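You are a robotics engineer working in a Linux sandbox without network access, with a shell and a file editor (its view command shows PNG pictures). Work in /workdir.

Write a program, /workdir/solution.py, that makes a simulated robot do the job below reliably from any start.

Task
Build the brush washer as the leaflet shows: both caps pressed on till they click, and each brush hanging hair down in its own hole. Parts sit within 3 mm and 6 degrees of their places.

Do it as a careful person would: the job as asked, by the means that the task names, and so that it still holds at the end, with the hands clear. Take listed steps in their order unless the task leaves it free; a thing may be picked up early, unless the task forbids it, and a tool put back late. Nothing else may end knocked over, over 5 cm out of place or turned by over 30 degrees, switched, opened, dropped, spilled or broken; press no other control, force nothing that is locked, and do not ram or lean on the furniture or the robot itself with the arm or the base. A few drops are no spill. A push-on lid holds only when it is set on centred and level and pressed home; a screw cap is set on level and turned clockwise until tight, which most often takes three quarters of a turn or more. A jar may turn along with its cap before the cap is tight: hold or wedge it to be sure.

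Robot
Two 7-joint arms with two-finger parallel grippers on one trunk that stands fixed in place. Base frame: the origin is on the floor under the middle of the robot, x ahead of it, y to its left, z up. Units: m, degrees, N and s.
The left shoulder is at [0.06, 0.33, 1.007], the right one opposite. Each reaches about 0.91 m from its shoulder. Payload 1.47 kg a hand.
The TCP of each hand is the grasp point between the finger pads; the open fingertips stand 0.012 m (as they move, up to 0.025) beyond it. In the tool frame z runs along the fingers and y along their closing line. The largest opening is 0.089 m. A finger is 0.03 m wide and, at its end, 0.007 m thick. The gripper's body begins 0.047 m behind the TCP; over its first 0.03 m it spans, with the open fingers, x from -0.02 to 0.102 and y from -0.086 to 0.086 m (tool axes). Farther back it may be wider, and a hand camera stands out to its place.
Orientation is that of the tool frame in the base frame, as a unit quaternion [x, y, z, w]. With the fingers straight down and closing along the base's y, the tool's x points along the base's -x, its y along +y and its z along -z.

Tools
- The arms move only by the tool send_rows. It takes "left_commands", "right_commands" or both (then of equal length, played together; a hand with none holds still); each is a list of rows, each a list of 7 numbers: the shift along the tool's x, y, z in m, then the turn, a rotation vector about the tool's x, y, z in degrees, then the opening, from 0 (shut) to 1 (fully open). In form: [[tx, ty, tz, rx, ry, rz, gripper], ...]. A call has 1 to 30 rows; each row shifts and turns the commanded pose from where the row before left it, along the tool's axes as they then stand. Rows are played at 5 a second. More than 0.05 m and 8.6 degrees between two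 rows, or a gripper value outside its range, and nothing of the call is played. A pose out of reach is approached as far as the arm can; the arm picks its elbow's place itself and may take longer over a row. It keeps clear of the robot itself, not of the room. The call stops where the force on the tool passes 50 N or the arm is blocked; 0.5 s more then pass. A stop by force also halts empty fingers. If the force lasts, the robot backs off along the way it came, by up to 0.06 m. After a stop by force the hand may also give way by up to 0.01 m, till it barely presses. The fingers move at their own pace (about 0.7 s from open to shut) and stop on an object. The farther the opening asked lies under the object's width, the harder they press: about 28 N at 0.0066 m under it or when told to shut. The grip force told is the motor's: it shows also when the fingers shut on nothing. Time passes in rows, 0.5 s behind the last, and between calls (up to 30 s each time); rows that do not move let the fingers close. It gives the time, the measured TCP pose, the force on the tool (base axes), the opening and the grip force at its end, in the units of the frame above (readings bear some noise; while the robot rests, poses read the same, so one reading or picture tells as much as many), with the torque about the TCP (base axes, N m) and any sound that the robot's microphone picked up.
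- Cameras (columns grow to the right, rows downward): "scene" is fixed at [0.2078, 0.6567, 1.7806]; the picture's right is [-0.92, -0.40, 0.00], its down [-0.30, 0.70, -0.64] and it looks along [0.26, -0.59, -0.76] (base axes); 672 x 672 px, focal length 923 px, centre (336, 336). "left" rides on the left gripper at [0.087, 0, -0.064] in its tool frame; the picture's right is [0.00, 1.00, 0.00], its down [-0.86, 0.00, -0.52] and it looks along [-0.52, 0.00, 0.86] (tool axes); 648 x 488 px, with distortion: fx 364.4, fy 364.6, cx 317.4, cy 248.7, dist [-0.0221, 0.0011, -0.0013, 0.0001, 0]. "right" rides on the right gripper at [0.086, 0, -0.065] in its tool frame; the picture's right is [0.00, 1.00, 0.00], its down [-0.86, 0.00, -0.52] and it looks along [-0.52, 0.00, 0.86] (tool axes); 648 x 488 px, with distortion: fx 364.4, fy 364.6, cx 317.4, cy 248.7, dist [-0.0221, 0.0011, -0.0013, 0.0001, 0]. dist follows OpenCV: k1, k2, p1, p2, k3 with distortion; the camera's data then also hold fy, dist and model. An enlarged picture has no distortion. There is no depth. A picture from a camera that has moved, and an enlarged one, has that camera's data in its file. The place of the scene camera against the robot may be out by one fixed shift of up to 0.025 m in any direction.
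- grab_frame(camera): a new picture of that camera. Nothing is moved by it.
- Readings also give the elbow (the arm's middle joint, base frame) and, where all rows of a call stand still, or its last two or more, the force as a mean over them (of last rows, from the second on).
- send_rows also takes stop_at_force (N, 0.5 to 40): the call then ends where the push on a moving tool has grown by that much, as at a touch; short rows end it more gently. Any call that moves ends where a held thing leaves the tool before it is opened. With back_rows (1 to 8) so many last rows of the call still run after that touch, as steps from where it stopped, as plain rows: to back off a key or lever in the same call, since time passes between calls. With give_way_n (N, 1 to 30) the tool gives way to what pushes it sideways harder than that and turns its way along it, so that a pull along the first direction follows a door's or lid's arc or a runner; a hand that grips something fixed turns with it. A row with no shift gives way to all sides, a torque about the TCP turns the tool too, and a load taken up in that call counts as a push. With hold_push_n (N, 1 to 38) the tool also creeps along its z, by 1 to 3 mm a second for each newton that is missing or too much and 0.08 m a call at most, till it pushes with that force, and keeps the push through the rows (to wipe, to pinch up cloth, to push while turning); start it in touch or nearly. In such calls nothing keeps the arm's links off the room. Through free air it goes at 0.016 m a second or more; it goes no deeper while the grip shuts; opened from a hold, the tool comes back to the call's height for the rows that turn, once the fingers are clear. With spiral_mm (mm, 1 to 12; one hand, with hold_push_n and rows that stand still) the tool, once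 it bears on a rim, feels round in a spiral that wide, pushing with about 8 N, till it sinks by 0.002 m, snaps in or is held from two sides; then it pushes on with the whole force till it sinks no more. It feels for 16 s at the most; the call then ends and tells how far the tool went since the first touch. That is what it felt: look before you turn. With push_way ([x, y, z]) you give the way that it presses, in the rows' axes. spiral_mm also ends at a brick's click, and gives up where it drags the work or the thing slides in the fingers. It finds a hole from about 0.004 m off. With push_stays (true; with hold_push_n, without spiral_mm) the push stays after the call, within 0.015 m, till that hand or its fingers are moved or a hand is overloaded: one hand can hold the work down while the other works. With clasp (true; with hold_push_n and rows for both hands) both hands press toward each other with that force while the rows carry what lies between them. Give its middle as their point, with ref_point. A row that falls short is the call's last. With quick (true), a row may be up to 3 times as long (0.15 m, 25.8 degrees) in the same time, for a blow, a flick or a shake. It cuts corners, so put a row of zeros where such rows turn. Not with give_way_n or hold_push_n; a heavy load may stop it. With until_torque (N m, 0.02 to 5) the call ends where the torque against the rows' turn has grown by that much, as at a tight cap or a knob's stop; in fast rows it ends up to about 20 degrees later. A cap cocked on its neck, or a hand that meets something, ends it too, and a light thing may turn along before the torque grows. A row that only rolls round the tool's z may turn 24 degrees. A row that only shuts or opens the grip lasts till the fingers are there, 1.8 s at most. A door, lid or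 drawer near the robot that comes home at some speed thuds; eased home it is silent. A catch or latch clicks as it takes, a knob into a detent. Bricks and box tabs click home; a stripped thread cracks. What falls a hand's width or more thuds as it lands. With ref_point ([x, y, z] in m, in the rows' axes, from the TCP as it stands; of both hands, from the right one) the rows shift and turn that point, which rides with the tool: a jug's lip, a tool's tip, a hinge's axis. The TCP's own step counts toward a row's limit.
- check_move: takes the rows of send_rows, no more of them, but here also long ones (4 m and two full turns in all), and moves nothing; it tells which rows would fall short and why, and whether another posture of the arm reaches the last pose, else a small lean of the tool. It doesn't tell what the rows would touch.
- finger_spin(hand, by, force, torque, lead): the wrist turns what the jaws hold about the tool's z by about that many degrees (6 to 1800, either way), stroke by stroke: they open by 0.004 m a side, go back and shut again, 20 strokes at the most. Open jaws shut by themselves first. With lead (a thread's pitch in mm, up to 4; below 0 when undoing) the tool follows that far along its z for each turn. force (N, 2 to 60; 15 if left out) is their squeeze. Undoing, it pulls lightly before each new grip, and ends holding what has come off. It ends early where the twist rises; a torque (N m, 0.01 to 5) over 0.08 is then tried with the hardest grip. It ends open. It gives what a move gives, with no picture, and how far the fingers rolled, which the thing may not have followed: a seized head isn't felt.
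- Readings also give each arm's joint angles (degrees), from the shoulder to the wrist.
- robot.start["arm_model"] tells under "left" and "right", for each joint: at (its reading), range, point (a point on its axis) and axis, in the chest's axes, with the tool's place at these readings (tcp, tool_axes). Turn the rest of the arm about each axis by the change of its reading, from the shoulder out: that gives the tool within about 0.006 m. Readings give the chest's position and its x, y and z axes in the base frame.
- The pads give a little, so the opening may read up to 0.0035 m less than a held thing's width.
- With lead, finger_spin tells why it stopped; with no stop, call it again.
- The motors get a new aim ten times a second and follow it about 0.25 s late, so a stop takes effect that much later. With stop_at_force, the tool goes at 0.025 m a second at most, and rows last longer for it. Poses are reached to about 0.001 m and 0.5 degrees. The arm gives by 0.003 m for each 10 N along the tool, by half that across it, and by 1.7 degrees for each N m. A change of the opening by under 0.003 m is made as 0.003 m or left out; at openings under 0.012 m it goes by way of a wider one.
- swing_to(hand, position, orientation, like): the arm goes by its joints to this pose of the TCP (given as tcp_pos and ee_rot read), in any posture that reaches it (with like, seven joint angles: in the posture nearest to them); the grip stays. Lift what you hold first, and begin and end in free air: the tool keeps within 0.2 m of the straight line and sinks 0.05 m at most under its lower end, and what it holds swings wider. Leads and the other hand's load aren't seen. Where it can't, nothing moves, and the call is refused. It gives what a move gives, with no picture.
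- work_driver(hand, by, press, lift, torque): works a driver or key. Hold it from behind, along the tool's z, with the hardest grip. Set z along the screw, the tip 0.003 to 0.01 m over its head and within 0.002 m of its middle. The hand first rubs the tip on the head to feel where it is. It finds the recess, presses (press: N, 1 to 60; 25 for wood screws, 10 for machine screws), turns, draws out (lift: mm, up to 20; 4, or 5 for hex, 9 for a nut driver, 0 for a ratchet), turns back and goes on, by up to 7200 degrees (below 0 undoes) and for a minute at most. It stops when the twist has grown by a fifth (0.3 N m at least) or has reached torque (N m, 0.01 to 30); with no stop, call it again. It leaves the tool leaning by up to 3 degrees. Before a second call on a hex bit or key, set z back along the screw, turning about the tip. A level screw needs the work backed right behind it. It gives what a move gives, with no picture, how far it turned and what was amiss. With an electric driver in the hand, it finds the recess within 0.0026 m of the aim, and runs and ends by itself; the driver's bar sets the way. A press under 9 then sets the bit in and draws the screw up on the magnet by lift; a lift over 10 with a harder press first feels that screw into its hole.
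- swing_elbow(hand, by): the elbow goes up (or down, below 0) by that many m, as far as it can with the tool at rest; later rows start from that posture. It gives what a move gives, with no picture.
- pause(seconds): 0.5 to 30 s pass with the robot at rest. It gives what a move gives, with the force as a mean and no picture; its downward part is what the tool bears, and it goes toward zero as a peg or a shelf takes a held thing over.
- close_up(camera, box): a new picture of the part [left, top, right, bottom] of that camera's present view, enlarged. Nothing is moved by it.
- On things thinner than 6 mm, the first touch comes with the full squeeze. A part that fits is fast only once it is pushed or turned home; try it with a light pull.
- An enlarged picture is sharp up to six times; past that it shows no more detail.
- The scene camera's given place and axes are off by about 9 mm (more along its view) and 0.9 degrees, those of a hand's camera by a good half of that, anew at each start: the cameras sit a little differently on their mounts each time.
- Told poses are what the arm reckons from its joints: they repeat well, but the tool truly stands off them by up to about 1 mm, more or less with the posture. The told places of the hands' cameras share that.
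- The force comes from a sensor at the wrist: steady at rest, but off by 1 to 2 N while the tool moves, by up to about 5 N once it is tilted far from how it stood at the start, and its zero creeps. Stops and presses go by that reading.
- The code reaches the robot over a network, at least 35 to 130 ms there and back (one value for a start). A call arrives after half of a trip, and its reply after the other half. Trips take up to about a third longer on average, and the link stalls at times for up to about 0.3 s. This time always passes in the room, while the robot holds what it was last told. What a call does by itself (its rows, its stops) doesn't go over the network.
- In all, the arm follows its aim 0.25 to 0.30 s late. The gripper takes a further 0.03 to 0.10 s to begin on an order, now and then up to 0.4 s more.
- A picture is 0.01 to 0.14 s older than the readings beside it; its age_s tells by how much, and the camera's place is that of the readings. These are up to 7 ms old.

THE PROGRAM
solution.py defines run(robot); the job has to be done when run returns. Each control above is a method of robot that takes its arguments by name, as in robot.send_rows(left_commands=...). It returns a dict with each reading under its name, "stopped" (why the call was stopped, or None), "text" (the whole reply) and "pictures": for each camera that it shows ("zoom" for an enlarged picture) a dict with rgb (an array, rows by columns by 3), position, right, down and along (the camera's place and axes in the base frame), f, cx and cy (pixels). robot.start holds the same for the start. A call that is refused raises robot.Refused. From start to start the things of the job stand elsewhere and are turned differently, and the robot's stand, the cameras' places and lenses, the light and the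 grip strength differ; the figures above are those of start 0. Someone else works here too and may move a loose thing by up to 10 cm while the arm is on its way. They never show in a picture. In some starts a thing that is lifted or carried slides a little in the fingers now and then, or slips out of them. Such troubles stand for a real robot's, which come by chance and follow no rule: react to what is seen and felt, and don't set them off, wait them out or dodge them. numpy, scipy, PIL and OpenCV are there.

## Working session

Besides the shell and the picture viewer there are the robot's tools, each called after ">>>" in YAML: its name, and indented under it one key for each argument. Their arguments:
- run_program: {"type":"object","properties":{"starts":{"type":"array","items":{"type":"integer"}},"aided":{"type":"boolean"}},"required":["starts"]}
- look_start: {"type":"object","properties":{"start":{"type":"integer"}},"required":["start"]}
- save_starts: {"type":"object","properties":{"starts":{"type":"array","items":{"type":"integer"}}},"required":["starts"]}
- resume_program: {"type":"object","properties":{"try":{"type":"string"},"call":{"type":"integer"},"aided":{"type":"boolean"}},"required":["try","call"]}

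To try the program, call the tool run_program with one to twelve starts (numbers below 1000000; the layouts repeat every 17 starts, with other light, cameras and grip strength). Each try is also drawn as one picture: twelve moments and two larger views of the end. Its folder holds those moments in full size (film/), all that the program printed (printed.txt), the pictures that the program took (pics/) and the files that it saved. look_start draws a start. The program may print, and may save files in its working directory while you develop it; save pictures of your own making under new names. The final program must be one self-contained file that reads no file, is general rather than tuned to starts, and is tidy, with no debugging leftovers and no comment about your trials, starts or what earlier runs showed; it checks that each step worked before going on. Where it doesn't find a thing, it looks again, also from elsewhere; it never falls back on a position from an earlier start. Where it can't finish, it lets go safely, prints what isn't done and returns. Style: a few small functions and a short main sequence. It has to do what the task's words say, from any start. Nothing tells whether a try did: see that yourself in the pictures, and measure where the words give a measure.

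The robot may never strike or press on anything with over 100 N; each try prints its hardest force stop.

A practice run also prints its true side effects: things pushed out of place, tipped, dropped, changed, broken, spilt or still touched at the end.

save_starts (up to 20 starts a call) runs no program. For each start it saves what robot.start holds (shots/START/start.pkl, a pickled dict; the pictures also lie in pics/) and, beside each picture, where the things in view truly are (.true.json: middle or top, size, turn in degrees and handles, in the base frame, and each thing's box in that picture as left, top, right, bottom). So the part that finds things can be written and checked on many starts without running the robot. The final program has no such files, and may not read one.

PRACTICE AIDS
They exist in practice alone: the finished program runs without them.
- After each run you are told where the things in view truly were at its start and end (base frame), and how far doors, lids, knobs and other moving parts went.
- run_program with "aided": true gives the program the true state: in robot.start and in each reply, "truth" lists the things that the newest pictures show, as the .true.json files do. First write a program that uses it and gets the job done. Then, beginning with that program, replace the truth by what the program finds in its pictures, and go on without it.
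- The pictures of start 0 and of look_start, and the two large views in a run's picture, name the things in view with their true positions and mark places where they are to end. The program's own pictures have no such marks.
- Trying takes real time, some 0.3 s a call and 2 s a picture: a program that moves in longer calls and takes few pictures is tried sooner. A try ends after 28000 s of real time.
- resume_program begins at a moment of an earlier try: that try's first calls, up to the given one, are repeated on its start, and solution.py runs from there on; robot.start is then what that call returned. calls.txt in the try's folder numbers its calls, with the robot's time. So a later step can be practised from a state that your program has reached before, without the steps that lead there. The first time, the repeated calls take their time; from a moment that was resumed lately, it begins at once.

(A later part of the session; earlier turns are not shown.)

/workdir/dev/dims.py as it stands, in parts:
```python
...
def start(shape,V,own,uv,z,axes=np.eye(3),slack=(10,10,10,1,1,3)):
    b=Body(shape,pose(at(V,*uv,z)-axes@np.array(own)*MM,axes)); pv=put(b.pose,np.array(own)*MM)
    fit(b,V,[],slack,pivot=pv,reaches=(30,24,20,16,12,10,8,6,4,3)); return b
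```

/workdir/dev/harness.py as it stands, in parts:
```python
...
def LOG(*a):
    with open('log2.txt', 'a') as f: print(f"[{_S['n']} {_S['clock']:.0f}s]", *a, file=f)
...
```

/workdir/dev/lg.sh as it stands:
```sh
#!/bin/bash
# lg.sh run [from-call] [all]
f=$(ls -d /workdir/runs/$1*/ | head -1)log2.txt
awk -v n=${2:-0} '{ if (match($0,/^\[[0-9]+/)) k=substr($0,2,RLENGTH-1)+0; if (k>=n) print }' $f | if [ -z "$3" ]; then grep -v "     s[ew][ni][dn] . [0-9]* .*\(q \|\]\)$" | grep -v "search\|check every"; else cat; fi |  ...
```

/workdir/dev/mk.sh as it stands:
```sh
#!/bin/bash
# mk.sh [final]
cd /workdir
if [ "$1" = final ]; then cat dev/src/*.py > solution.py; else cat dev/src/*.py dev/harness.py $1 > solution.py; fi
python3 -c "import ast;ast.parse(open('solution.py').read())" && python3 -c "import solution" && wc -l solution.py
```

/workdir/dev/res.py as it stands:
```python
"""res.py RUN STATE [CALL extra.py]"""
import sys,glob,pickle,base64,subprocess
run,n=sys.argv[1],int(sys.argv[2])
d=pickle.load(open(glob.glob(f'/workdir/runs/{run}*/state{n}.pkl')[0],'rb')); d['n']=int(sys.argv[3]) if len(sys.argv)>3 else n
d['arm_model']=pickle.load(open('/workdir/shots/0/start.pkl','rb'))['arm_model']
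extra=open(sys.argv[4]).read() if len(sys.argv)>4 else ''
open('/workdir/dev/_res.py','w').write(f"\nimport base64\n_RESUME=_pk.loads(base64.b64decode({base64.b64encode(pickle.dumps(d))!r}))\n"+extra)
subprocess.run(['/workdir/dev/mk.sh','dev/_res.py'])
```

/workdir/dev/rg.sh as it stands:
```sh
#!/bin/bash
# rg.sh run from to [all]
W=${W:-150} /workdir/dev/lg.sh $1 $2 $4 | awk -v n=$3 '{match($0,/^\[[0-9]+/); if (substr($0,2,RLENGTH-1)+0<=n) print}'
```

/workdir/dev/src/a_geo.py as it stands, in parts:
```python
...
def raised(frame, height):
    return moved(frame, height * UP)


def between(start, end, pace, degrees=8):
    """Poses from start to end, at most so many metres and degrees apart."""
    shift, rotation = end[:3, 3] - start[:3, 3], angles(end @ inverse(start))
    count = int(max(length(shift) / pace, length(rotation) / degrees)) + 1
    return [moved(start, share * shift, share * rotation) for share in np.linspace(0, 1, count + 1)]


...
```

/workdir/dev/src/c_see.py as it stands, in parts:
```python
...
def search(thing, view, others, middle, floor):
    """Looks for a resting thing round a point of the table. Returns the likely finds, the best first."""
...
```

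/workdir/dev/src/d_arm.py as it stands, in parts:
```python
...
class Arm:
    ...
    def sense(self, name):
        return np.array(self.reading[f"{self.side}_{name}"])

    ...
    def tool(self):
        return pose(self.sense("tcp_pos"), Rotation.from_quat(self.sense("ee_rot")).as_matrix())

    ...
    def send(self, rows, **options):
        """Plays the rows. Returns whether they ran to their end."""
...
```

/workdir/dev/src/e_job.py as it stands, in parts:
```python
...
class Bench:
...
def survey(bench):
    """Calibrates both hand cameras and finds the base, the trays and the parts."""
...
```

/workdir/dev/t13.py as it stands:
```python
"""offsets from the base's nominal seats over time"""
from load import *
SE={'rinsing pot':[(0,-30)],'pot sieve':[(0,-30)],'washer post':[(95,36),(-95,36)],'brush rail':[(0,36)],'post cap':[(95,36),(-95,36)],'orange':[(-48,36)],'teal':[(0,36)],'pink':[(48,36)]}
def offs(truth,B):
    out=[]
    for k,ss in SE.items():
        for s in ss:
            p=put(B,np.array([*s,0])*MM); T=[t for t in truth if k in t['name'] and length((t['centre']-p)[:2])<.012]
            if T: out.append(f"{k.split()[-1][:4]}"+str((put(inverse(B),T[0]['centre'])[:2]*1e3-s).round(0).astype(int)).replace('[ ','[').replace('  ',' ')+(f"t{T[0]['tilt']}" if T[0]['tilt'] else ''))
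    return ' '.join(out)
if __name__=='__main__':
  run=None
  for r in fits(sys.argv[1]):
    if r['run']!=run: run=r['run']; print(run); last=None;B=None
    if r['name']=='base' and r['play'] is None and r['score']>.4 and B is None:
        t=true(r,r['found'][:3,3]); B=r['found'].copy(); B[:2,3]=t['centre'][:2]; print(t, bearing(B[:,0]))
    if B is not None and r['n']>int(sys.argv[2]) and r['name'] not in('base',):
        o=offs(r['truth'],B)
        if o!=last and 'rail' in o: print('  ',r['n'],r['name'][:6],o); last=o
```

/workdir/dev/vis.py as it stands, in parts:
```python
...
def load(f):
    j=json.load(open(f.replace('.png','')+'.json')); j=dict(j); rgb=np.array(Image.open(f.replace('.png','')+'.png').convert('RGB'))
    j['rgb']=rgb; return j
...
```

View /workdir/out/a.png

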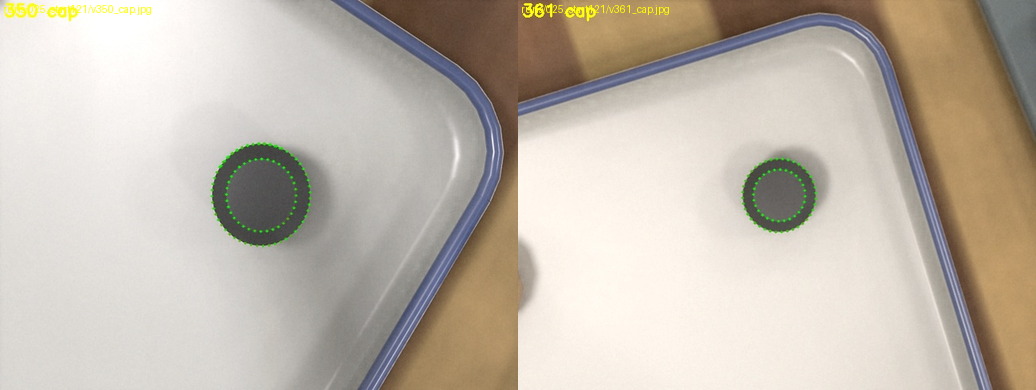

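```bash
cd /workdir && sed -n '348,354p' runs/025_start121/calls.txt | cut -c1-300; ls runs/025_start121/film; cat runs/025_start121/film/*.txt 2>/dev/null | head -3; python3 - <<'E'
import pickle,numpy as np
np.set_printoptions(precision=3,suppress=True,linewidth=200)
st=pickle.load(open('/workdir/shots/0/start.pkl','rb'))
m=st['arm_model']['right']
for k in m: print(k,np.array(m[k]).tolist())
E
grep -h "send r [12][0-9] " runs/02[45]*/log2.txt | sed 's/  */ /g' | awk '{print}' | python3 -c "
import sys,re,numpy as np
rows=[]
for l in sys.stdin:
    p=np.array(re.search(r'r \d+ \[([^]]*)\]',l)[1].split(),float); q=eval(re.search(r'q (\[.*?\])',l)[1])
    if p[1]>20 and p[2]<1000: rows.append((p.round().tolist(),q))
for r in sorted(rows,key=lambda r:r[1][5])[:14]: print(r)"
```

```text
348 419.3 s send_rows
349 420.4 s pause
350 420.5 s close_up
351 421.8 s send_rows
352 422.8 s send_rows
353 424.0 s send_rows
354 425.1 s send_rows
00_0s.png
01_42s.png
02_64s.png
03_103s.png
04_148s.png
05_187s.png
06_262s.png
07_332s.png
08_459s.png
09_633s.png
10_703s.png
11_797s.png
at [-26.12, -15.61, -16.51, 111.61, -4.38, 83.44, 138.56]
range [[-175.0, 175.0], [-116.0, 118.0], [-175.0, 175.0], [-3.0, 181.0], [-175.0, 175.0], [-95.0, 178.0], [-175.0, 175.0]]
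point [[0.06, -0.33, 0.0], [0.06, -0.33, 0.0], [-0.0108, -0.2953, 0.2822], [0.0262, -0.33, 0.2957], [0.2835, -0.566, 0.3332], [0.2835, -0.566, 0.3332], [0.3404, -0.6163, 0.2361]]
axis [[0.0, 0.0, 1.0], [0.4402, 0.8979, 0.0], [-0.2416, 0.1185, 0.9631], [0.6678, 0.7404, 0.0765], [0.7435, -0.6588, -0.1148], [0.6632, 0.7484, 0.0006], [-0.0001, 0.0009, -1.0]]
slides [False, False, False, False, False, False, False]
tcp [0.3404, -0.6162, 0.0863]
tool_axes [[-1.0, 0.0019, 0.0001], [0.0019, 1.0, 0.0009], [-0.0001, 0.0009, -1.0]]
([660.0, 58.0, 953.0], [-85, -72, 101, 111, -15, -17, 86])
([662.0, 59.0, 951.0], [-87, -67, 112, 110, 21, -17, 47])
([531.0, 41.0, 892.0], [-99, -22, 135, 132, -16, -12, 34])
([644.0, 43.0, 894.0], [-117, -35, 152, 109, 34, -3, -10])
([683.0, 62.0, 895.0], [-121, -41, 152, 98, 25, 2, 0])
([690.0, 110.0, 897.0], [-123, -45, 156, 89, 27, 5, -5])
([693.0, 109.0, 897.0], [-121, -47, 153, 85, 56, 11, -38])
([631.0, 49.0, 894.0], [-8, 38, 42, 103, -90, 14, 69])
([498.0, 98.0, 941.0], [-88, -19, 132, 118, 8, 20, 16])
([689.0, 107.0, 824.0], [11, 55, 31, 80, -87, 20, 71])
([499.0, 98.0, 940.0], [-78, -24, 121, 117, 24, 22, 3])
([636.0, 110.0, 894.0], [7, 42, 36, 94, -86, 22, 75])
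([528.0, 40.0, 892.0], [-18, 27, 57, 122, -104, 23, 95])
([543.0, 158.0, 893.0], [2, 40, 49, 103, -96, 24, 78])
```

View /workdir/runs/025_start121/film.png

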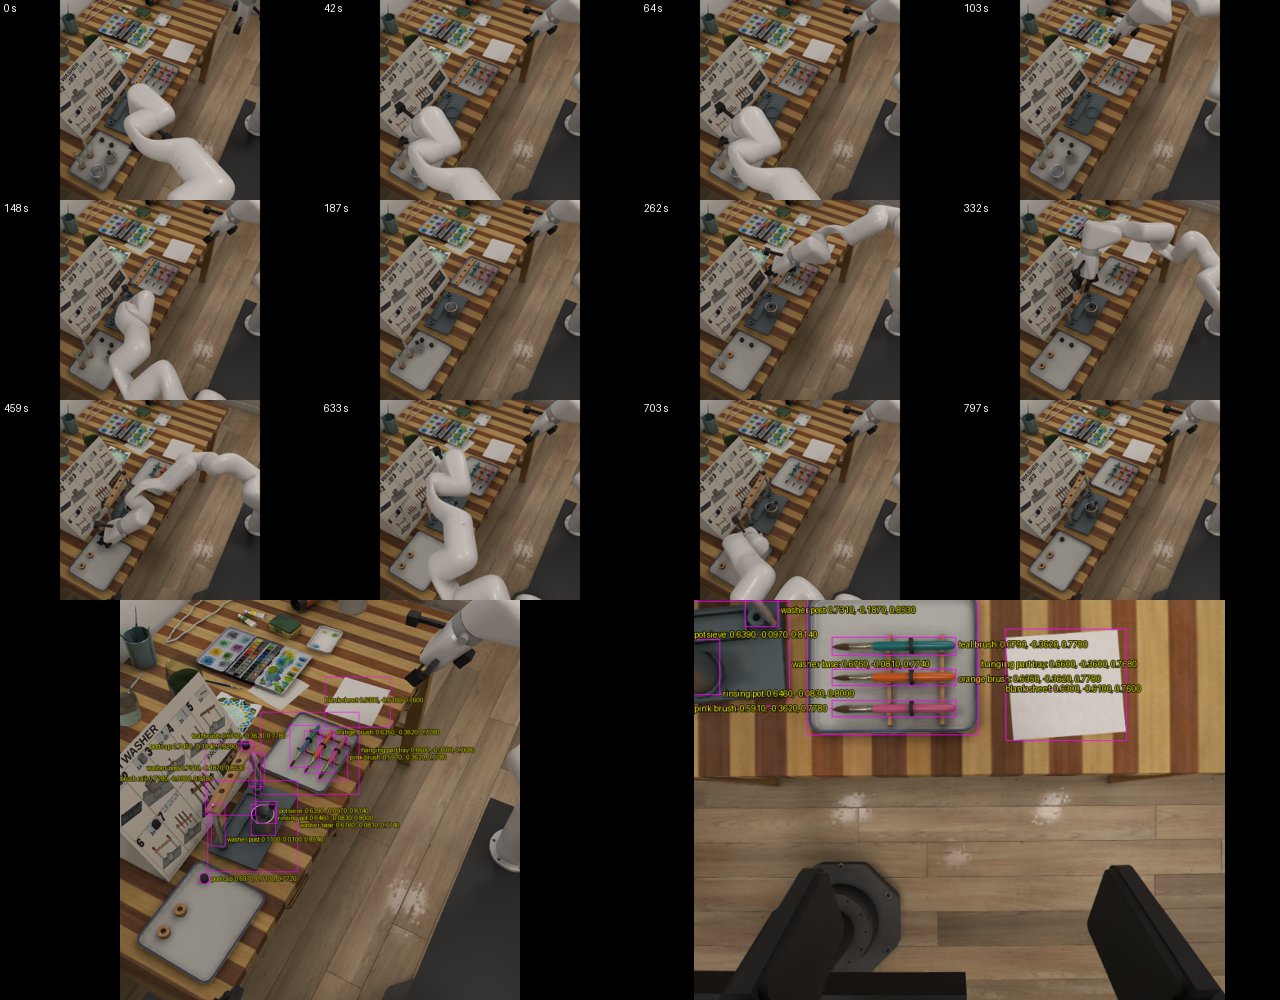

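```bash
cd /workdir && cat > /tmp/x1.py <<'E'
def _run0(robot):
    bench = Bench(robot); survey(bench); arm = bench.arms[1]
    def show(l): LOG(l, arm.tool[:3,3]*1e3, arm.sense('joint angles'), arm.sense('elbow')*1e3, arm.reading['stopped'])
    show('start')
    goal = raised(arm.tool, -0.074)
    arm.opening = 0.036
    for pace in (0.04, 0.01):
        r = robot.r.check_move(right_commands=arm.rows(between(arm.tool, goal, pace))); LOG('CHK', {k: v for k, v in r.items() if k != 'pictures'})
    for i in range(9):
        arm.send(arm.rows([arm.tool, raised(arm.tool, -0.008)]), stop_at_force=5); show('step')
E
ls runs/025_start121/state*; python3 dev/res.py 025_start121 346 350 /tmp/x1.py
```

```text
runs/025_start121/state110.pkl
runs/025_start121/state150.pkl
runs/025_start121/state207.pkl
runs/025_start121/state237.pkl
runs/025_start121/state266.pkl
runs/025_start121/state302.pkl
runs/025_start121/state346.pkl
1201 solution.py
```

>>> resume_program:
  try: "025_start121"
  call: 350

```text
start 121: the program ran to its end; ended at 430 s after 14 calls; force stops 0; side effects: none; picture: runs/026_start121/film.png
truly, at the start (base frame, m): washer base middle [0.676, -0.081, 0.774], turned -86.0 degrees; rinsing pot middle [0.61, 0.26, 0.792], turned -92.0 degrees; pot sieve middle [0.607, 0.171, 0.801], turned -92.0 degrees; washer post middle [0.701, 0.263, 0.845], turned -92.0 degrees; washer post middle [0.699, 0.203, 0.845], turned -92.0 degrees; brush rail middle [0.726, -0.36, 0.769], turned -90.0 degrees; orange brush middle [0.635, -0.362, 0.778], turned 0.0 degrees; teal brush middle [0.679, -0.362, 0.778], turned 0.0 degrees; pink brush middle [0.591, -0.362, 0.778], turned 0.0 degrees; post cap middle [0.696, 0.113, 0.772],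 turned -92.0 degrees; post cap middle [0.641, 0.115, 0.772], turned -92.0 degrees; washer part tray middle [0.643, 0.195, 0.77], turned -92.0 degrees; blank sheet middle [0.63, -0.61, 0.76], its own corners [[0.549, -0.533, 0.761], [0.561, -0.698, 0.761], [0.71, -0.687, 0.761], [0.699, -0.523, 0.761]], 100% lying open
truly, at the end (base frame, m): washer base middle [0.676, -0.081, 0.774], turned -86.0 degrees; rinsing pot middle [0.646, -0.083, 0.8], turned -105.0 degrees; washer post middle [0.704, 0.016, 0.853], turned -103.0 degrees; washer post middle [0.719, -0.173, 0.854], turned -115.0 degrees; brush rail middle [0.711, -0.079, 0.918], turned -86.0 degrees; orange brush middle [0.635, -0.362, 0.778], turned 0.0 degrees; teal brush middle [0.679, -0.362, 0.778], turned 0.0 degrees; pink brush middle [0.591, -0.362, 0.778], turned 0.0 degrees; post cap middle [0.696, 0.113, 0.772], turned -92.0 degrees; post cap middle [0.718, -0.173, 0.931], turned -97.0 degrees; washer part tray middle [0.643, 0.194, 0.77], turned -92.0 degrees; brush drawer middle [0.696, -0.01, 0.648], slid to 0.0 (shut 0.0, open 0.3); washer leaflet middle [0.865, -0.055, 0.893], turned -90.0 degrees
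truly, parts that move: brush drawer slides from 0 (shut) to 300 (open) mm: 0 at the start, 0 to 0 on the way, 0 at the end
```

```bash
cd /workdir && grep -v "send r" runs/026_start121/log2.txt | tr -s ' ' | cut -c1-420
```

```text
[353 0s] start [692.1 108.5 896.5] [-121.1 -47.1 152.7 85. 55.9 10.8 -37.2] [ 207.8 -132.1 1171.9] None
[353 0s] CHK {'stopped': None, 'text': 'every row is in reach', 'every row is in reach': ''}
[353 0s] CHK {'stopped': None, 'text': 'every row is in reach', 'every row is in reach': ''}
[354 423s] step [691.9 108. 896.9] [-121. -47. 152.6 85.1 56.3 10.5 -37.4] [ 207.1 -130.9 1173.2] stopped in row 1 (right hand): the force on the tool changed by as much as was asked; the commanded pose now lies on the row's line, as far along as the tool got
[355 424s] step [691.6 108.4 888.9] [-121.6 -47.6 153.7 84.9 57.1 10.2 -38.2] [ 210.1 -130.9 1170. ] None
[356 425s] step [691.4 108.6 881.3] [-122.2 -48.2 154.6 84.7 58. 9.4 -39.2] [ 211.9 -130.1 1166.9] None
[357 426s] step [691.6 108.5 873.1] [-122.9 -48.9 155.7 84.4 58.8 8.5 -40.2] [ 215. -130. 1163.] None
[358 426s] step [691.4 108.4 864.3] [-123.5 -49.7 156.9 84.2 59.7 7.6 -41.4] [ 218.1 -129.1 1160. ] None
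[359 427s] step [691.5 108.6 857.4] [-122.8 -50.9 155.8 83.4 63.4 7.9 -44.1] [ 218.1 -124.9 1153.9] None
[360 428s] step [691. 109.2 849.6] [-122.4 -52.1 155.4 82.7 66.2 8. -46.1] [ 217.8 -122.1 1148.8] None
[361 429s] step [691.5 109. 840.6] [-122.3 -53.3 155.2 81.9 68.8 7.9 -48.1] [ 219. -119.2 1144. ] None
[362 430s] step [692. 108.9 833.5] [-121.8 -54.5 154.4 81.1 71.7 8.1 -50. ] [ 219. -115.9 1138. ] None
[362 430s] END real 441 cpu 1
```

```bash
cd /workdir; for s in 114 119 120 116; do echo $s $(grep CENTRE runs/025_start$s/log2.txt | sed 's/.*CENTRE//' | tr -s ' '); done; W=120 dev/rg.sh 025_start119 432 456 all | grep -v "see base"; python3 dev/t13.py 025_start119 430 | cut -c1-6,38-120 | tail -n +3 | head -12
```

```text
114 [-2.7 -0.1] [-2.7 -0.3] [-2.8 -0. ] [-2.7 -0.6] [-2.7 0.1] [-2.8 -1.1] [-2.7 0.2] [-2.7 -0.8]
119 [-2.1 1.4] [-3.7 1.5] [-2.6 1. ] [-3.5 1.3] [-2.5 1.2] [-3.3 0.9] [-3.3 0.2] [-3.2 -0.7]
120 [-2.7 -0.4] [-2.8 -1. ] [-3.2 -0.2] [-3. 0.5] [-3.2 0.2] [-2.8 -0.9] [-2.9 0.4] [-3. 0.]
116 [2. 0.8] [ 2.3 -0.1] [2. 0.6] [ 2.3 -0.1] [2. 0.7] [ 2.3 -0. ] [ 1.9 -0.1] [2.3 0.2]
[432 576s] send r 13 [ 645.9 -144.9 1027.3] F [-0.1, 0.0, 0.0] w 88.5 0 q [-61, 19, 80, 120, -58, 18, 45]
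[434 577s] see cap 0.73 at [ 655.7 -144.9 923. ] moved [-2.1 1.4 0. ] [-0. -0. 1.5] err [0.7 1.1 0. ] tilt 1
[435 579s] send r 1 [ 645.7 -145.2 1027.3] F [0.1, 0.0, 0.0] w 0.0 22 q 
[436 580s] send r 2 [ 648.9 -146.3 985.9] F [-0.3, 0.0, 0.0] w 0.0 23 q 
[437 581s] send r 1 [ 648.3 -146.1 977.8] F [-0.1, -0.1, -0.2] w 0.0 23 q 
[438 582s] send r 3 [ 649.4 -147.7 967.9] F [-0.1, -0.2, 0.5] w 0.0 23 q stopped in row 3 (right hand): 
[439 584s] send r 4 [ 651.5 -149.2 969.3] F [0.0, 0.0, -0.1] w 0.0 23 q 
[440 585s] send r 2 [ 651.5 -149.1 1029.7] F [0.3, 0.2, -0.1] w 0.0 23 q 
[441 586s] send r 1 [ 651.4 -149.3 1030.1] F [-0.1, 0.2, -0.4] w 88.9 0 q 
[442 590s] send r 13 [ 419.6 -449.2 1099.7] F [-0.2, 0.0, -0.2] w 88.9 0 q [-133, 69, 138, 138, -50, 72, 21]
[442 590s] CENTRE [-2.1 1.4]
[443 594s] send l 15 [ 654.7 46. 1028.6] F [-1.0, 0.0, -0.3] w 88.9 0 q [-45, 53, 90, 107, -85, 43, 46]
[445 595s] see cap 0.80 at [657.2 43.2 923. ] moved [-3.7 1.5 -0. ] [-0. -0. -3.] err [-0.8 -0.8 0. ] tilt 1
[446 597s] send l 1 [ 655.2 46.3 1028. ] F [-0.8, -0.2, -0.2] w 0.0 23 q 
[447 598s] send l 2 [651. 46. 987.2] F [-0.7, -0.2, 0.0] w 0.0 22 q 
[448 599s] send l 1 [651. 46.6 977.5] F [-1.0, -0.1, -0.2] w 0.0 23 q 
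[449 600s] send l 3 [651.6 46. 967.1] F [-0.5, 0.3, 0.8] w 0.0 23 q stopped in row 3 (left hand): 
[450 602s] send l 4 [655. 45.4 968.8] F [-0.7, 0.0, -0.2] w 0.0 23 q 
[451 603s] send l 2 [ 654.2 45.4 1029.6] F [-0.9, 0.1, 0.0] w 0.0 23 q 
[452 604s] send l 1 [ 654.2 45.5 1029.1] F [-0.7, 0.2, -0.2] w 88.9 0 q 
[453 609s] send l 15 [ 419.8 449.7 1099. ] F [0.0, 0.2, 0.1] w 88.9 0 q [-120, 79, 138, 137, -60, 84, 28]
[453 609s] CENTRE [-3.7 1.5]
[454 613s] send r 13 [ 647.5 -149.1 1026.3] F [-0.1, 0.1, 0.1] w 88.9 0 q [-60, 18, 78, 120, -56, 17, 43]
[456 614s] see cap 0.76 at [ 655.4 -145.4 923. ] moved [-2.6 1. 0. ] [-0. 0. 0.] err [1.4 0.6 0. ] tilt 1
   4341 -1]t1 post[-1 -1]t2 rail[-3 -3]t1 cap[-2 -2]t1 cap[-2 -3]t2 oran[-1 -3]t1 teal[-3
   4451 -1]t1 post[-1 -1]t1 rail[-2 -3]t1 cap[-2 -2]t1 cap[-2 -3]t1 oran[-1 -3]t1 teal[-3
   4561 -1]t1 post[-1 -1]t1 rail[-2 -3]t1 cap[-2 -3]t1 cap[-1 -3]t1 oran[-1 -3]t1 teal[-3
   4671 -1]t1 post[-1 -1]t1 rail[-2 -3]t1 cap[-2 -2]t1 cap[-2 -3]t1 oran[-1 -3]t1 teal[-3
   4781 -1]t1 post[-1 -1]t1 rail[-2 -3]t1 cap[-2 -2]t1 cap[-1 -3]t1 oran[-1 -3]t1 teal[-3
   5001 -2]t1 post[0 -1]t1 rail[-1 -3]t1 cap[-1 -3]t1 cap[0 -3]t1 oran[0 -3]t1 teal[-2 -2
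   5111 -2]t1 post[0 -1]t1 rail[-1 -3]t1 cap[-1 -3]t1 cap[0 -3]t1 oran[1 -3]t1 teal[-1 -2
   5231 -2]t1 post[0 -1]t1 rail[-1 -3]t1 cap[-1 -3]t1 cap[0 -2]t1 oran[1 -3]t1 teal[-1 -2
```

```bash
cd /workdir && W=170 dev/rg.sh 025_start112 168 222 all | grep -v " check\|send . 1 " | awk '!(/ see post 0\.[0-2]/)' | cut -c1-150 | head -40
```

```text
[168 208s] see post 0.75 at [664.1 238.9 766. ] moved [-0. -0.2 0. ] [-0. 0. 0.] err [-0.2 -1. 0.5] tilt 0
[171 212s] send l 4 [659.7 238.7 894. ] F [-0.1, 0.1, 0.0] w 34.0 0 q 
[173 214s] send l 2 [659.3 238.6 914.2] F [-0.1, 0.3, -0.7] w 14.1 28 q 
[174 217s] send l 12 [ 569.6 -124.6 940.4] F [0.3, 0.3, -0.1] w 0.0 22 q [-11, 49, 71, 97, -76, 48, 51] stopped in row 12 (left hand): the held thing 
[174 217s] MISHAP the post slipped out of the fingers
[176 219s] send l 2 [ 569.5 -124.8 1000.7] F [0.2, 0.2, -0.2] w 10.1 0 q 
[178 225s] send l 19 [ 417.1 449.1 1102.1] F [0.1, 0.2, -0.1] w 88.7 0 q [-117, 82, 139, 136, -62, 88, 30]
[179 227s] send r 10 [ 472.9 -173.8 1057.3] F [1.8, -0.2, 0.9] w 88.7 0 q [-118, 45, 139, 151, -70, 26, 50]
[181 228s] see base 0.62 at [564.4 -31.8 760. ] moved [-0.9 -0.4 -0. ] [ 0. 0. -0.] err [-1.6 -0.8 0. ] tilt 0
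[182 231s] send r 5 [ 536.5 -140.5 1081.2] F [1.3, 0.1, 0.6] w 88.7 0 q 
[184 232s] search post 0.9s [ 738.4 -219.8 767. ] [ 851.4 -239.4 767. ] [ 701.8 -323.7 771. ] [754.8 -57.4 762.4] [ 524.4 -183.5 771. ] [739.5 -21. 76
[186 234s] see post 0.39 at [ 737.8 -222. 767. ] moved [-0.6 -2.2 0. ] [-0. -0. -0.1] err [224.7 7.5 -13. ] tilt 89
[194 239s] see post 0.36 at [ 519.9 -198.1 771. ] moved [ -4.5 -14.6 0. ] [0. 0. 5.9] err [ 86.4 -47.7 -9. ] tilt 89
[197 242s] send r 5 [ 600.5 -227.9 1081.2] F [1.1, 0.2, 0.6] w 88.7 0 q 
[199 244s] search post 1.0s [ 849.3 -207.9 767. ] [ 543.4 -333. 771. ] [ 722.8 -170.1 762.2] [800.7 -76.6 767. ] [628.8 -33.4 774.2] [ 522. -195.2 771
[201 246s] see post 0.42 at [ 848.3 -208.2 767. ] moved [-1. -0.3 0. ] [ 0. -0. -0.2] err [255.8 -58.3 -13. ] tilt 89
[205 248s] see post 0.30 at [ 723.4 -168.5 762.1] moved [ 0.6 1.5 -0.1] [ 1.7 0.1 -0. ] err [207.4 -18.6 61.5] tilt 89
[207 250s] see post 0.36 at [801.1 -76.4 767. ] moved [ 0.4 0.2 -0. ] [ 0. 0. -0.3] err [288.3 -5.9 -13. ] tilt 89
[212 255s] send r 10 [ 419.3 -449.5 1100. ] F [1.1, 0.6, 0.7] w 88.7 0 q [-135, 67, 139, 139, -48, 70, 19]
[217 255s] PLAN post right grip [3] head 180 roll 0.00 ext 0.560 crowd 1.3; head -20 roll 0.00 ext 0.344 crowd 0.0; 4.4s
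[218 263s] send r 30 [ 725.1 -208.2 888.3] F [0.5, 0.3, 0.2] w 88.7 0 q [-131, -55, 119, 77, 50, 66, 166]
[220 264s] MISHAP the post is not where it should be
[222 267s] send r 3 [ 725.1 -208.6 999.6] F [0.8, 0.0, -0.3] w 88.7 0 q 
```

```bash
cd /workdir; ls; ls dev dev/src; wc -l dev/src/*; cat dev/mk.sh; cat dev/src/a_geo.py dev/src/b_parts.py
```

```text
dev
out
pics
runs
shots
solution.py
start0
dev:
_res.py
dims.py
e1.py
e2.py
e3.py
e4.py
e5.py
e6.py
e7.py
ed.py
harness.py
lg.sh
lib0.py
load.py
mk.sh
mont.py
res.py
rg.sh
src
sum.py
t1.py
t10.py
t11.py
t12.py
t13.py
t14.py
t15.py
t2.py
t3.py
t4.py
t5.py
t6.py
t7.py
t8.py
t9.py
truth.py
vis.py
x1.py

dev/src:
a_geo.py
b_parts.py
c_see.py
d_arm.py
e_job.py
  189 dev/src/a_geo.py
  118 dev/src/b_parts.py
  207 dev/src/c_see.py
  155 dev/src/d_arm.py
  419 dev/src/e_job.py
 1088 total
#!/bin/bash
# mk.sh [final]
cd /workdir
if [ "$1" = final ]; then cat dev/src/*.py > solution.py; else cat dev/src/*.py dev/harness.py $1 > solution.py; fi
python3 -c "import ast;ast.parse(open('solution.py').read())" && python3 -c "import solution" && wc -l solution.py
"""Builds the brush washer: pot, sieve, posts, rail, caps and brushes, in the leaflet's order.

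Every part is a small solid model. Its pose is found by fitting the model's edges to pictures of the
hand cameras: where it lies, how it sits in the fingers, and where it has to go.
"""
from contextlib import contextmanager, suppress
from dataclasses import dataclass, field, replace
from functools import cached_property, lru_cache
from itertools import pairwise, product
from operator import itemgetter

import cv2
import numpy as np
from scipy.optimize import least_squares
from scipy.spatial.transform import Rotation

MM = 0.001
UP = np.array([0.0, 0.0, 1.0])
TABLE = 0.76


# ---------------------------------------------------------------- poses (4 x 4, metres, degrees)

def pose(place=(0, 0, 0), axes=np.eye(3)):
    result = np.eye(4)
    result[:3, :3], result[:3, 3] = axes, place
    return result


def turn(*vector):
    return Rotation.from_rotvec(vector, degrees=True).as_matrix()


def angles(axes):
    return Rotation.from_matrix(axes[:3, :3]).as_rotvec(degrees=True)


def put(frame, points):
    return np.asarray(points) @ frame[:3, :3].T + frame[:3, 3]


def moved(frame, shift=(0, 0, 0), rotation=(0, 0, 0), pivot=None):
    """The frame turned about a pivot and then shifted, both along the base's axes."""
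    pivot = frame[:3, 3] if pivot is None else pivot
    return pose(pivot + shift, turn(*rotation)) @ pose(-pivot) @ frame


def raised(frame, height):
    return moved(frame, height * UP)


def between(start, end, pace, degrees=8):
    """Poses from start to end, at most so many metres and degrees apart."""
    shift, rotation = end[:3, 3] - start[:3, 3], angles(end @ inverse(start))
    count = int(max(length(shift) / pace, length(rotation) / degrees)) + 1
    return [moved(start, share * shift, share * rotation) for share in np.linspace(0, 1, count + 1)]


def leaning(heading, tilt):
    """Tool axes: fingers down and tilted toward the heading, the camera on the upper side."""
    return turn(0, 0, heading) @ turn(180, 0, 0) @ turn(0, tilt, 0)


def bearing(vector):
    return np.degrees(np.arctan2(vector[1], vector[0]))


def unit(vectors):
    return vectors / (np.linalg.norm(vectors, axis=-1, keepdims=True) + 1e-12)


inverse = np.linalg.inv
length = np.linalg.norm


# ---------------------------------------------------------------- solid models (given in mm)

def drum(z0, z1, r0, r1=None, x=0, y=0):
    return x, y, z0, z1, r0, r0 if r1 is None else r1, 0, 0


def slab(z0, z1, half_x, half_y, x=0, y=0, corner=0):
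    return x, y, z0, z1, corner, corner, half_x - corner, half_y - corner


def lathe(*profile, x=0, y=0):
    """Drums along a profile of (height, radius) pairs."""
    return [drum(a[0], b[0], a[1], b[1], x, y) for a, b in zip(profile, profile[1:]) if b[0] > a[0]]


def rim(block, share, spacing):
    """Points and tangents round a block, at a share of its height."""
    x, y, z0, z1, r0, r1, half_x, half_y = block
    radius, parts = r0 + share * (r1 - r0), []
    for quarter in range(4):
        axes = turn(0, 0, 90 * quarter)[:2, :2]
        a, b = (half_x, half_y) if quarter % 2 == 0 else (half_y, half_x)
        side = spread(2 * b, spacing) * 2 * b - b
        arc = spread(radius * np.pi / 2, spacing) * np.pi / 2
        out = np.column_stack([np.cos(np.r_[0 * side, arc]), np.sin(np.r_[0 * side, arc])])
        centre = np.column_stack([np.full(len(out), a), np.r_[side, b + 0 * arc]])
        parts.append(np.hstack([(centre + radius * out) @ axes.T + (x, y), out[:, ::-1] * (-1, 1) @ axes.T]))
    flat = np.vstack(parts)
    return np.insert(flat, (2, 4), (z0 + share * (z1 - z0), 0), axis=1)


def flanks(block, eye, spacing):
    """Points and tangents on the two lines where a drum's side turns away from the eye."""
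    x, y, z0, z1, r0, r1, half_x, half_y = block
    away = np.hypot(eye[0] - x, eye[1] - y)
    radius = r0 + (r1 - r0) * (eye[2] - z0) / (z1 - z0)
    lines = [np.empty((0, 6))]
    for sign in (1, -1) if half_x == half_y == 0 and abs(radius) < away else ():
        angle = np.arctan2(eye[1] - y, eye[0] - x) + sign * np.arccos(radius / away)
        low, high = (np.array([x + r * np.cos(angle), y + r * np.sin(angle), z]) for r, z in ((r0, z0), (r1, z1)))
        along, sight = high - low, unit(eye - low)
        points = low + spread(length(np.cross(along, sight)), spacing)[:, None] * along
        lines.append(np.hstack([points, np.broadcast_to(unit(along), points.shape)]))
    return np.vstack(lines)


def spread(size, spacing):
    count = int(round(size / spacing))
    return (np.arange(count) + 0.5) / max(count, 1)


class Shape:
    """Drums and slabs, with others cut out of them; hollows are holes that show no clear edges."""

    def __init__(self, solids, holes=(), hollows=()):
        self.blocks = np.array([*solids, *holes, *hollows], float) * MM
        self.solids, self.drawn = len(solids), len(solids) + len(holes)

    def distance(self, points):
        """About the distance to the surface, below zero inside."""
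        x, y, z0, z1, r0, r1, half_x, half_y = self.blocks.T.astype(np.float32)
        px, py, pz = np.moveaxis(np.asarray(points, np.float32)[..., None], -2, 0)
        u, v = abs(px - x) - half_x, abs(py - y) - half_y
        flat = np.hypot(np.maximum(u, 0), np.maximum(v, 0)) + np.minimum(np.maximum(u, v), 0)
        radius = r0 + (r1 - r0) * np.clip((pz - z0) / (z1 - z0), 0, 1)
        each = np.maximum(flat - radius, np.maximum(z0 - pz, pz - z1))
        return np.maximum(each[..., :self.solids].min(-1), -each[..., self.solids:].min(-1, initial=1))

    @cached_property
    def points(self):
        """Points all over the solids' sides."""
        return np.vstack([rim(block, share, 6 * MM)[:, :3] for block in self.blocks[:self.solids]
                          for share in np.linspace(0, 1, int((block[3] - block[2]) / (8 * MM)) + 2)])

    def edges(self, eye, spacing):
        """Points and tangents of all creases and of the outline seen from the eye."""
        rims = np.vstack([rim(block, share, spacing) for block in self.blocks[:self.drawn] for share in (0, 1)])
        rims = rims[np.unique(rims[:, :3].round(5), axis=0, return_index=True)[1]]
        round_it = np.radians(np.arange(7.5, 360, 15))[:, None, None]
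        probes = rims[:, :3] + 0.2 * MM * (np.sin(round_it) * UP + np.cos(round_it) * np.cross(rims[:, 3:], UP))
        bend = abs((self.distance(probes) < 0).mean(0) - 0.5)
        sight = 0.3 * MM * unit(eye - rims[:, :3])
        grazed = self.distance([rims[:, :3] + sight, rims[:, :3] - sight]).min(0) > 0
        rims = rims[((bend > 0.1) | grazed) & (bend < 0.45)]
        lines = np.vstack([rims, *(flanks(block, eye, spacing) for block in self.blocks)])
        lines = lines[abs(self.distance(lines[:, :3])) < 0.1 * MM]
        return lines[:, :3], lines[:, 3:]


@dataclass(eq=False)
class Body:
    shape: Shape
    pose: np.ndarray = None

    def distance(self, points):
        return self.shape.distance(put(inverse(self.pose), points))

    @property
    def points(self):
        return put(self.pose, self.shape.points)


def gaps(movers, others):
    """The small distances between the movers on one side and the table and the others on the other."""
    found = []
    for mover in movers:
        mine = mover.points
        found.append(mine[:, 2] - TABLE)
        for other in others:
            theirs = other.points
            for body, own, points in ((other, theirs, mine), (mover, mine, theirs)):
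                near = ((points > own.min(0) - 0.03) & (points < own.max(0) + 0.03)).all(1)
                found.append(body.distance(points[near]))
    return np.concatenate(found)


# ---------------------------------------------------------------- the parts (mm; origin at the foot, z up)

def both(make, apart=95):
    return [block for side in (-1, 1) for block in make(apart * side)]


BASE = Shape([slab(4.4, 10.4, 119.9, 67.9, corner=3), drum(12, 17.5, 33.7, y=-30), slab(12, 18, 74.8, 20.9, y=36),
              *both(lambda x: [drum(12, 27.3, 12.35, x=x, y=36)])],
             [drum(12, 17.5, 30.3, y=-30), slab(12, 18, 72.1, 18.2, y=36),
              *both(lambda x: [drum(12, 27.3, 5.2, x=x, y=36)])])
TRAY = Shape([slab(14.5, 16, 120, 100, corner=20.5)], hollows=[slab(14.5, 16, 116.6, 96.6, corner=17.1)])
POT = Shape(lathe((0, 27.5), (1.5, 29), (56, 29)), lathe((4, 26), (55, 26), (56, 27.5)))
SIEVE = Shape([drum(10, 12, 24.3), drum(12, 59, 2), *lathe((59, 7.9), (72, 7.9), (74, 6))],
              [drum(10, 12, 2.8, x=13.5 * np.cos(a), y=13.5 * np.sin(a)) for a in np.arange(6) * np.pi / 3])
POST = Shape(lathe((0, 3.5), (1.5, 5), (14, 5), (14, 7), (138.5, 7), (139, 6.6), (139, 4), (157.5, 4), (159, 2.5)))
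RAIL = Shape([slab(0, 10, 108, 15)],
             [drum(0, 10, 7.12, x=x) for x in (-48, 0, 48)] + both(lambda x: [drum(0, 10, 4.63, x=x)]))
CAP = Shape(lathe((0, 10), (13, 10), (16, 7)), lathe((0, 5.25), (1, 4.25), (13, 4.25)))
BRUSH = Shape(lathe((0, 0.4), (10, 3.2), (19, 4.4), (26, 3.9), (26, 4.2), (59, 5), (59, 5.3), (66, 5.9), (110, 5.9),
                    (110, 10.3), (115, 10.3), (115, 5.9), (160, 5.9), (171, 4.4), (172.8, 3.3), (173.7, 1.8), (174, 0)))
CAMERA = Shape([slab(-92, -55, 18, 16, x=88), slab(-125, -80, 20, 6, x=55)])
ALL_ROUND = range(0, 360, 4)


@lru_cache
def hand_shape(opening):
    """Fingers and gripper body in the tool's frame."""
    half = opening / MM / 2
    tip = np.sqrt(55 ** 2 - (half - 9) ** 2) - 30
    finger = ((-45, 0, 15, 0, 7), (-50, -10, 10, 7, 13), (-58, -40, 12, 2, 20), (-85, -55, 8, 10, 42))
    return Shape([slab(tip + z0, tip + z1, half_x, (y1 - y0) / 2, y=side * (half + (y0 + y1) / 2))
                  for z0, z1, half_x, y0, y1 in finger for side in (-1, 1)]
                 + [slab(-75, -43, 24, 52), slab(-145, -75, 38, 52), slab(-117, -76, 11, 16, x=-46),
                    drum(-185, -145, 50), drum(-290, -185, 70)])


def rest(height=0, lean=0, yaws=(0,)):
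    """A way to lie on a floor, and the yaws at which that looks different."""
    return pose(height * MM * UP, turn(0, lean, 0)), yaws


def grip(tilt, own, tool):
    """The pose in the tool's frame of a part whose own point lies at the tool's point."""
    return pose(np.array(tool) * MM, leaning(0, tilt).T) @ pose(-np.array(own) * MM)


def spins(step):
    return [pose(axes=turn(0, 0, angle)) for angle in range(0, 360, step)]


def seat(x, y, z):
    return pose(np.array([x, y, z]) * MM)


@dataclass(eq=False)
class Thing(Body):
    name: str = ""
    colour: tuple = ()
    painted: tuple = ()         # own points that show this colour
    rests: tuple = ()           # as it is laid out, and then as it may end after a fall
    seat: np.ndarray = field(default_factory=pose)  # its place in the base's frame
    built: bool = False
    mishaps: int = 0

    @property
    def spots(self):
        return put(self.pose, np.array(self.painted) * MM)


@dataclass(eq=False)
class Part(Thing):
    width: float = 0            # between the shut fingers
    opening: float = 0          # of the fingers on the way to it and away
    grips: tuple = ()
    symmetry: tuple = ()        # turns that leave it the same
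    rolls: tuple = (pose(),)    # what the shutting fingers may do to it
    on: tuple = ()              # the things that take it
    stroke: float = 0           # from first meeting them to its place
    mouths: tuple = ((0, 0, 0),)  # own points that meet them
    origin: np.ndarray = None   # where it was taken from


def kit():
    """The base, the trays, and the parts in the order in which the leaflet puts them on."""
    base = Thing(BASE, name="base", colour=(65, 73, 79), rests=[rest(yaws=ALL_ROUND)],
                 painted=[(0, 0, 12), *product((-100, 100), (-50, 10), (12,))])
    trays = [Thing(TRAY, name="tray", colour=(128, 131, 130), rests=[rest(yaws=range(0, 180, 3))],
                   painted=[(0, 0, 4), *product((-95, 30, 95), (-80, 0, 88), (4,))]) for _ in range(2)]
    pot = Part(POT, name="pot", colour=(115, 115, 117), painted=[(0, 0, 30), *product((-20, 20), (-20, 20), (54,))],
               rests=[rest(), rest(29, 90, ALL_ROUND)], symmetry=spins(15), width=0.058, opening=0.085,
               grips=[grip(31, (0, 0, 44), (0, 0, 0)), grip(75, (0, 0, 40), (0, 0, 0))],
               seat=seat(0, -30, 12), on=[base], stroke=0.006)
    sieve = Part(SIEVE, name="sieve", colour=(48, 48, 50), painted=[(0, 0, 68)],
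                 rests=[rest(yaws=range(0, 60, 15)), rest(26.6, 105.3, ALL_ROUND)], symmetry=spins(60),
                 width=0.016, opening=0.034, grips=[grip(31, (0, 0, 66), (0, 0, 12)), grip(85, (0, 0, 66), (0, 0, 22))],
                 seat=seat(0, -30, 16), on=[pot], stroke=0.052)
    posts = [Part(POST, name="post", colour=(105, 105, 105), painted=[(0, 0, z) for z in (130, 90, 50)],
                  rests=[rest(2), rest(7, 90, ALL_ROUND)], symmetry=spins(15), width=0.014, opening=0.034,
                  grips=[grip(tilt, (0, 0, 119), (0, 0, z)) for tilt, z in ((33, 10), (46, 10), (60, 10), (80, 21.5))],
                  seat=seat(x, 36, 14), on=[base], stroke=0.014) for x in (95, -95)]
    rail = Part(RAIL, name="rail", colour=(142, 112, 78), painted=[(x, 0, 10) for x in (24, -24, 72, -72)],
                rests=[rest(yaws=range(0, 180, 3))], symmetry=spins(180), width=0.03, opening=0.04,
                grips=[grip(tilt, (x, 0, 2), (-14, 0, 24.4)) for tilt in (20, 32) for x in (20, -48)],
                rolls=[pose(abs(roll) * 0.26 * MM * UP, turn(roll, 0, 0)) for roll in (0, -6, 6)],
                seat=seat(0, 36, 153), on=posts, stroke=0.02, mouths=[(0.095, 0, 0), (-0.095, 0, 0)])
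    caps = [Part(CAP, name="cap", colour=(42, 42, 43), painted=[(0, 0, 10), *product((-5, 5), (-5, 5), (10,))],
                 rests=[rest(), rest(10, 90, ALL_ROUND)], symmetry=spins(15), width=0.02, opening=0.036,
                 grips=[grip(tilt, (0, 0, 5.5), (-12, 0, 22)) for tilt in (45, 33, 80)],
                 seat=post.seat @ seat(0, 0, 149), on=[post], stroke=0.01) for post in posts]
    colours = {"orange": (146, 68, 29), "teal": (32, 86, 86), "pink": (145, 68, 95)}
    brushes = [Part(BRUSH, name=f"{name} brush", colour=colours[name], painted=[(0, 0, z) for z in (100, 75, 130, 160)],
                    rests=[rest(height, lean, ALL_ROUND) for height, lean in ((14, 90), (3.2, 86.3), (21.5, 95.6))],
                    symmetry=spins(10), width=0.012, opening=0.03,
                    grips=[grip(tilt, (0, 0, 134), (0, 0, z)) for tilt, z in ((75, 16), (80, 21))],
                    seat=seat(x, 36, 53), on=[rail], stroke=0.11) for name, x in zip(colours, (-48, 0, 48))]
    return base, trays, [pot, sieve, *posts, rail, *caps, *brushes]
```

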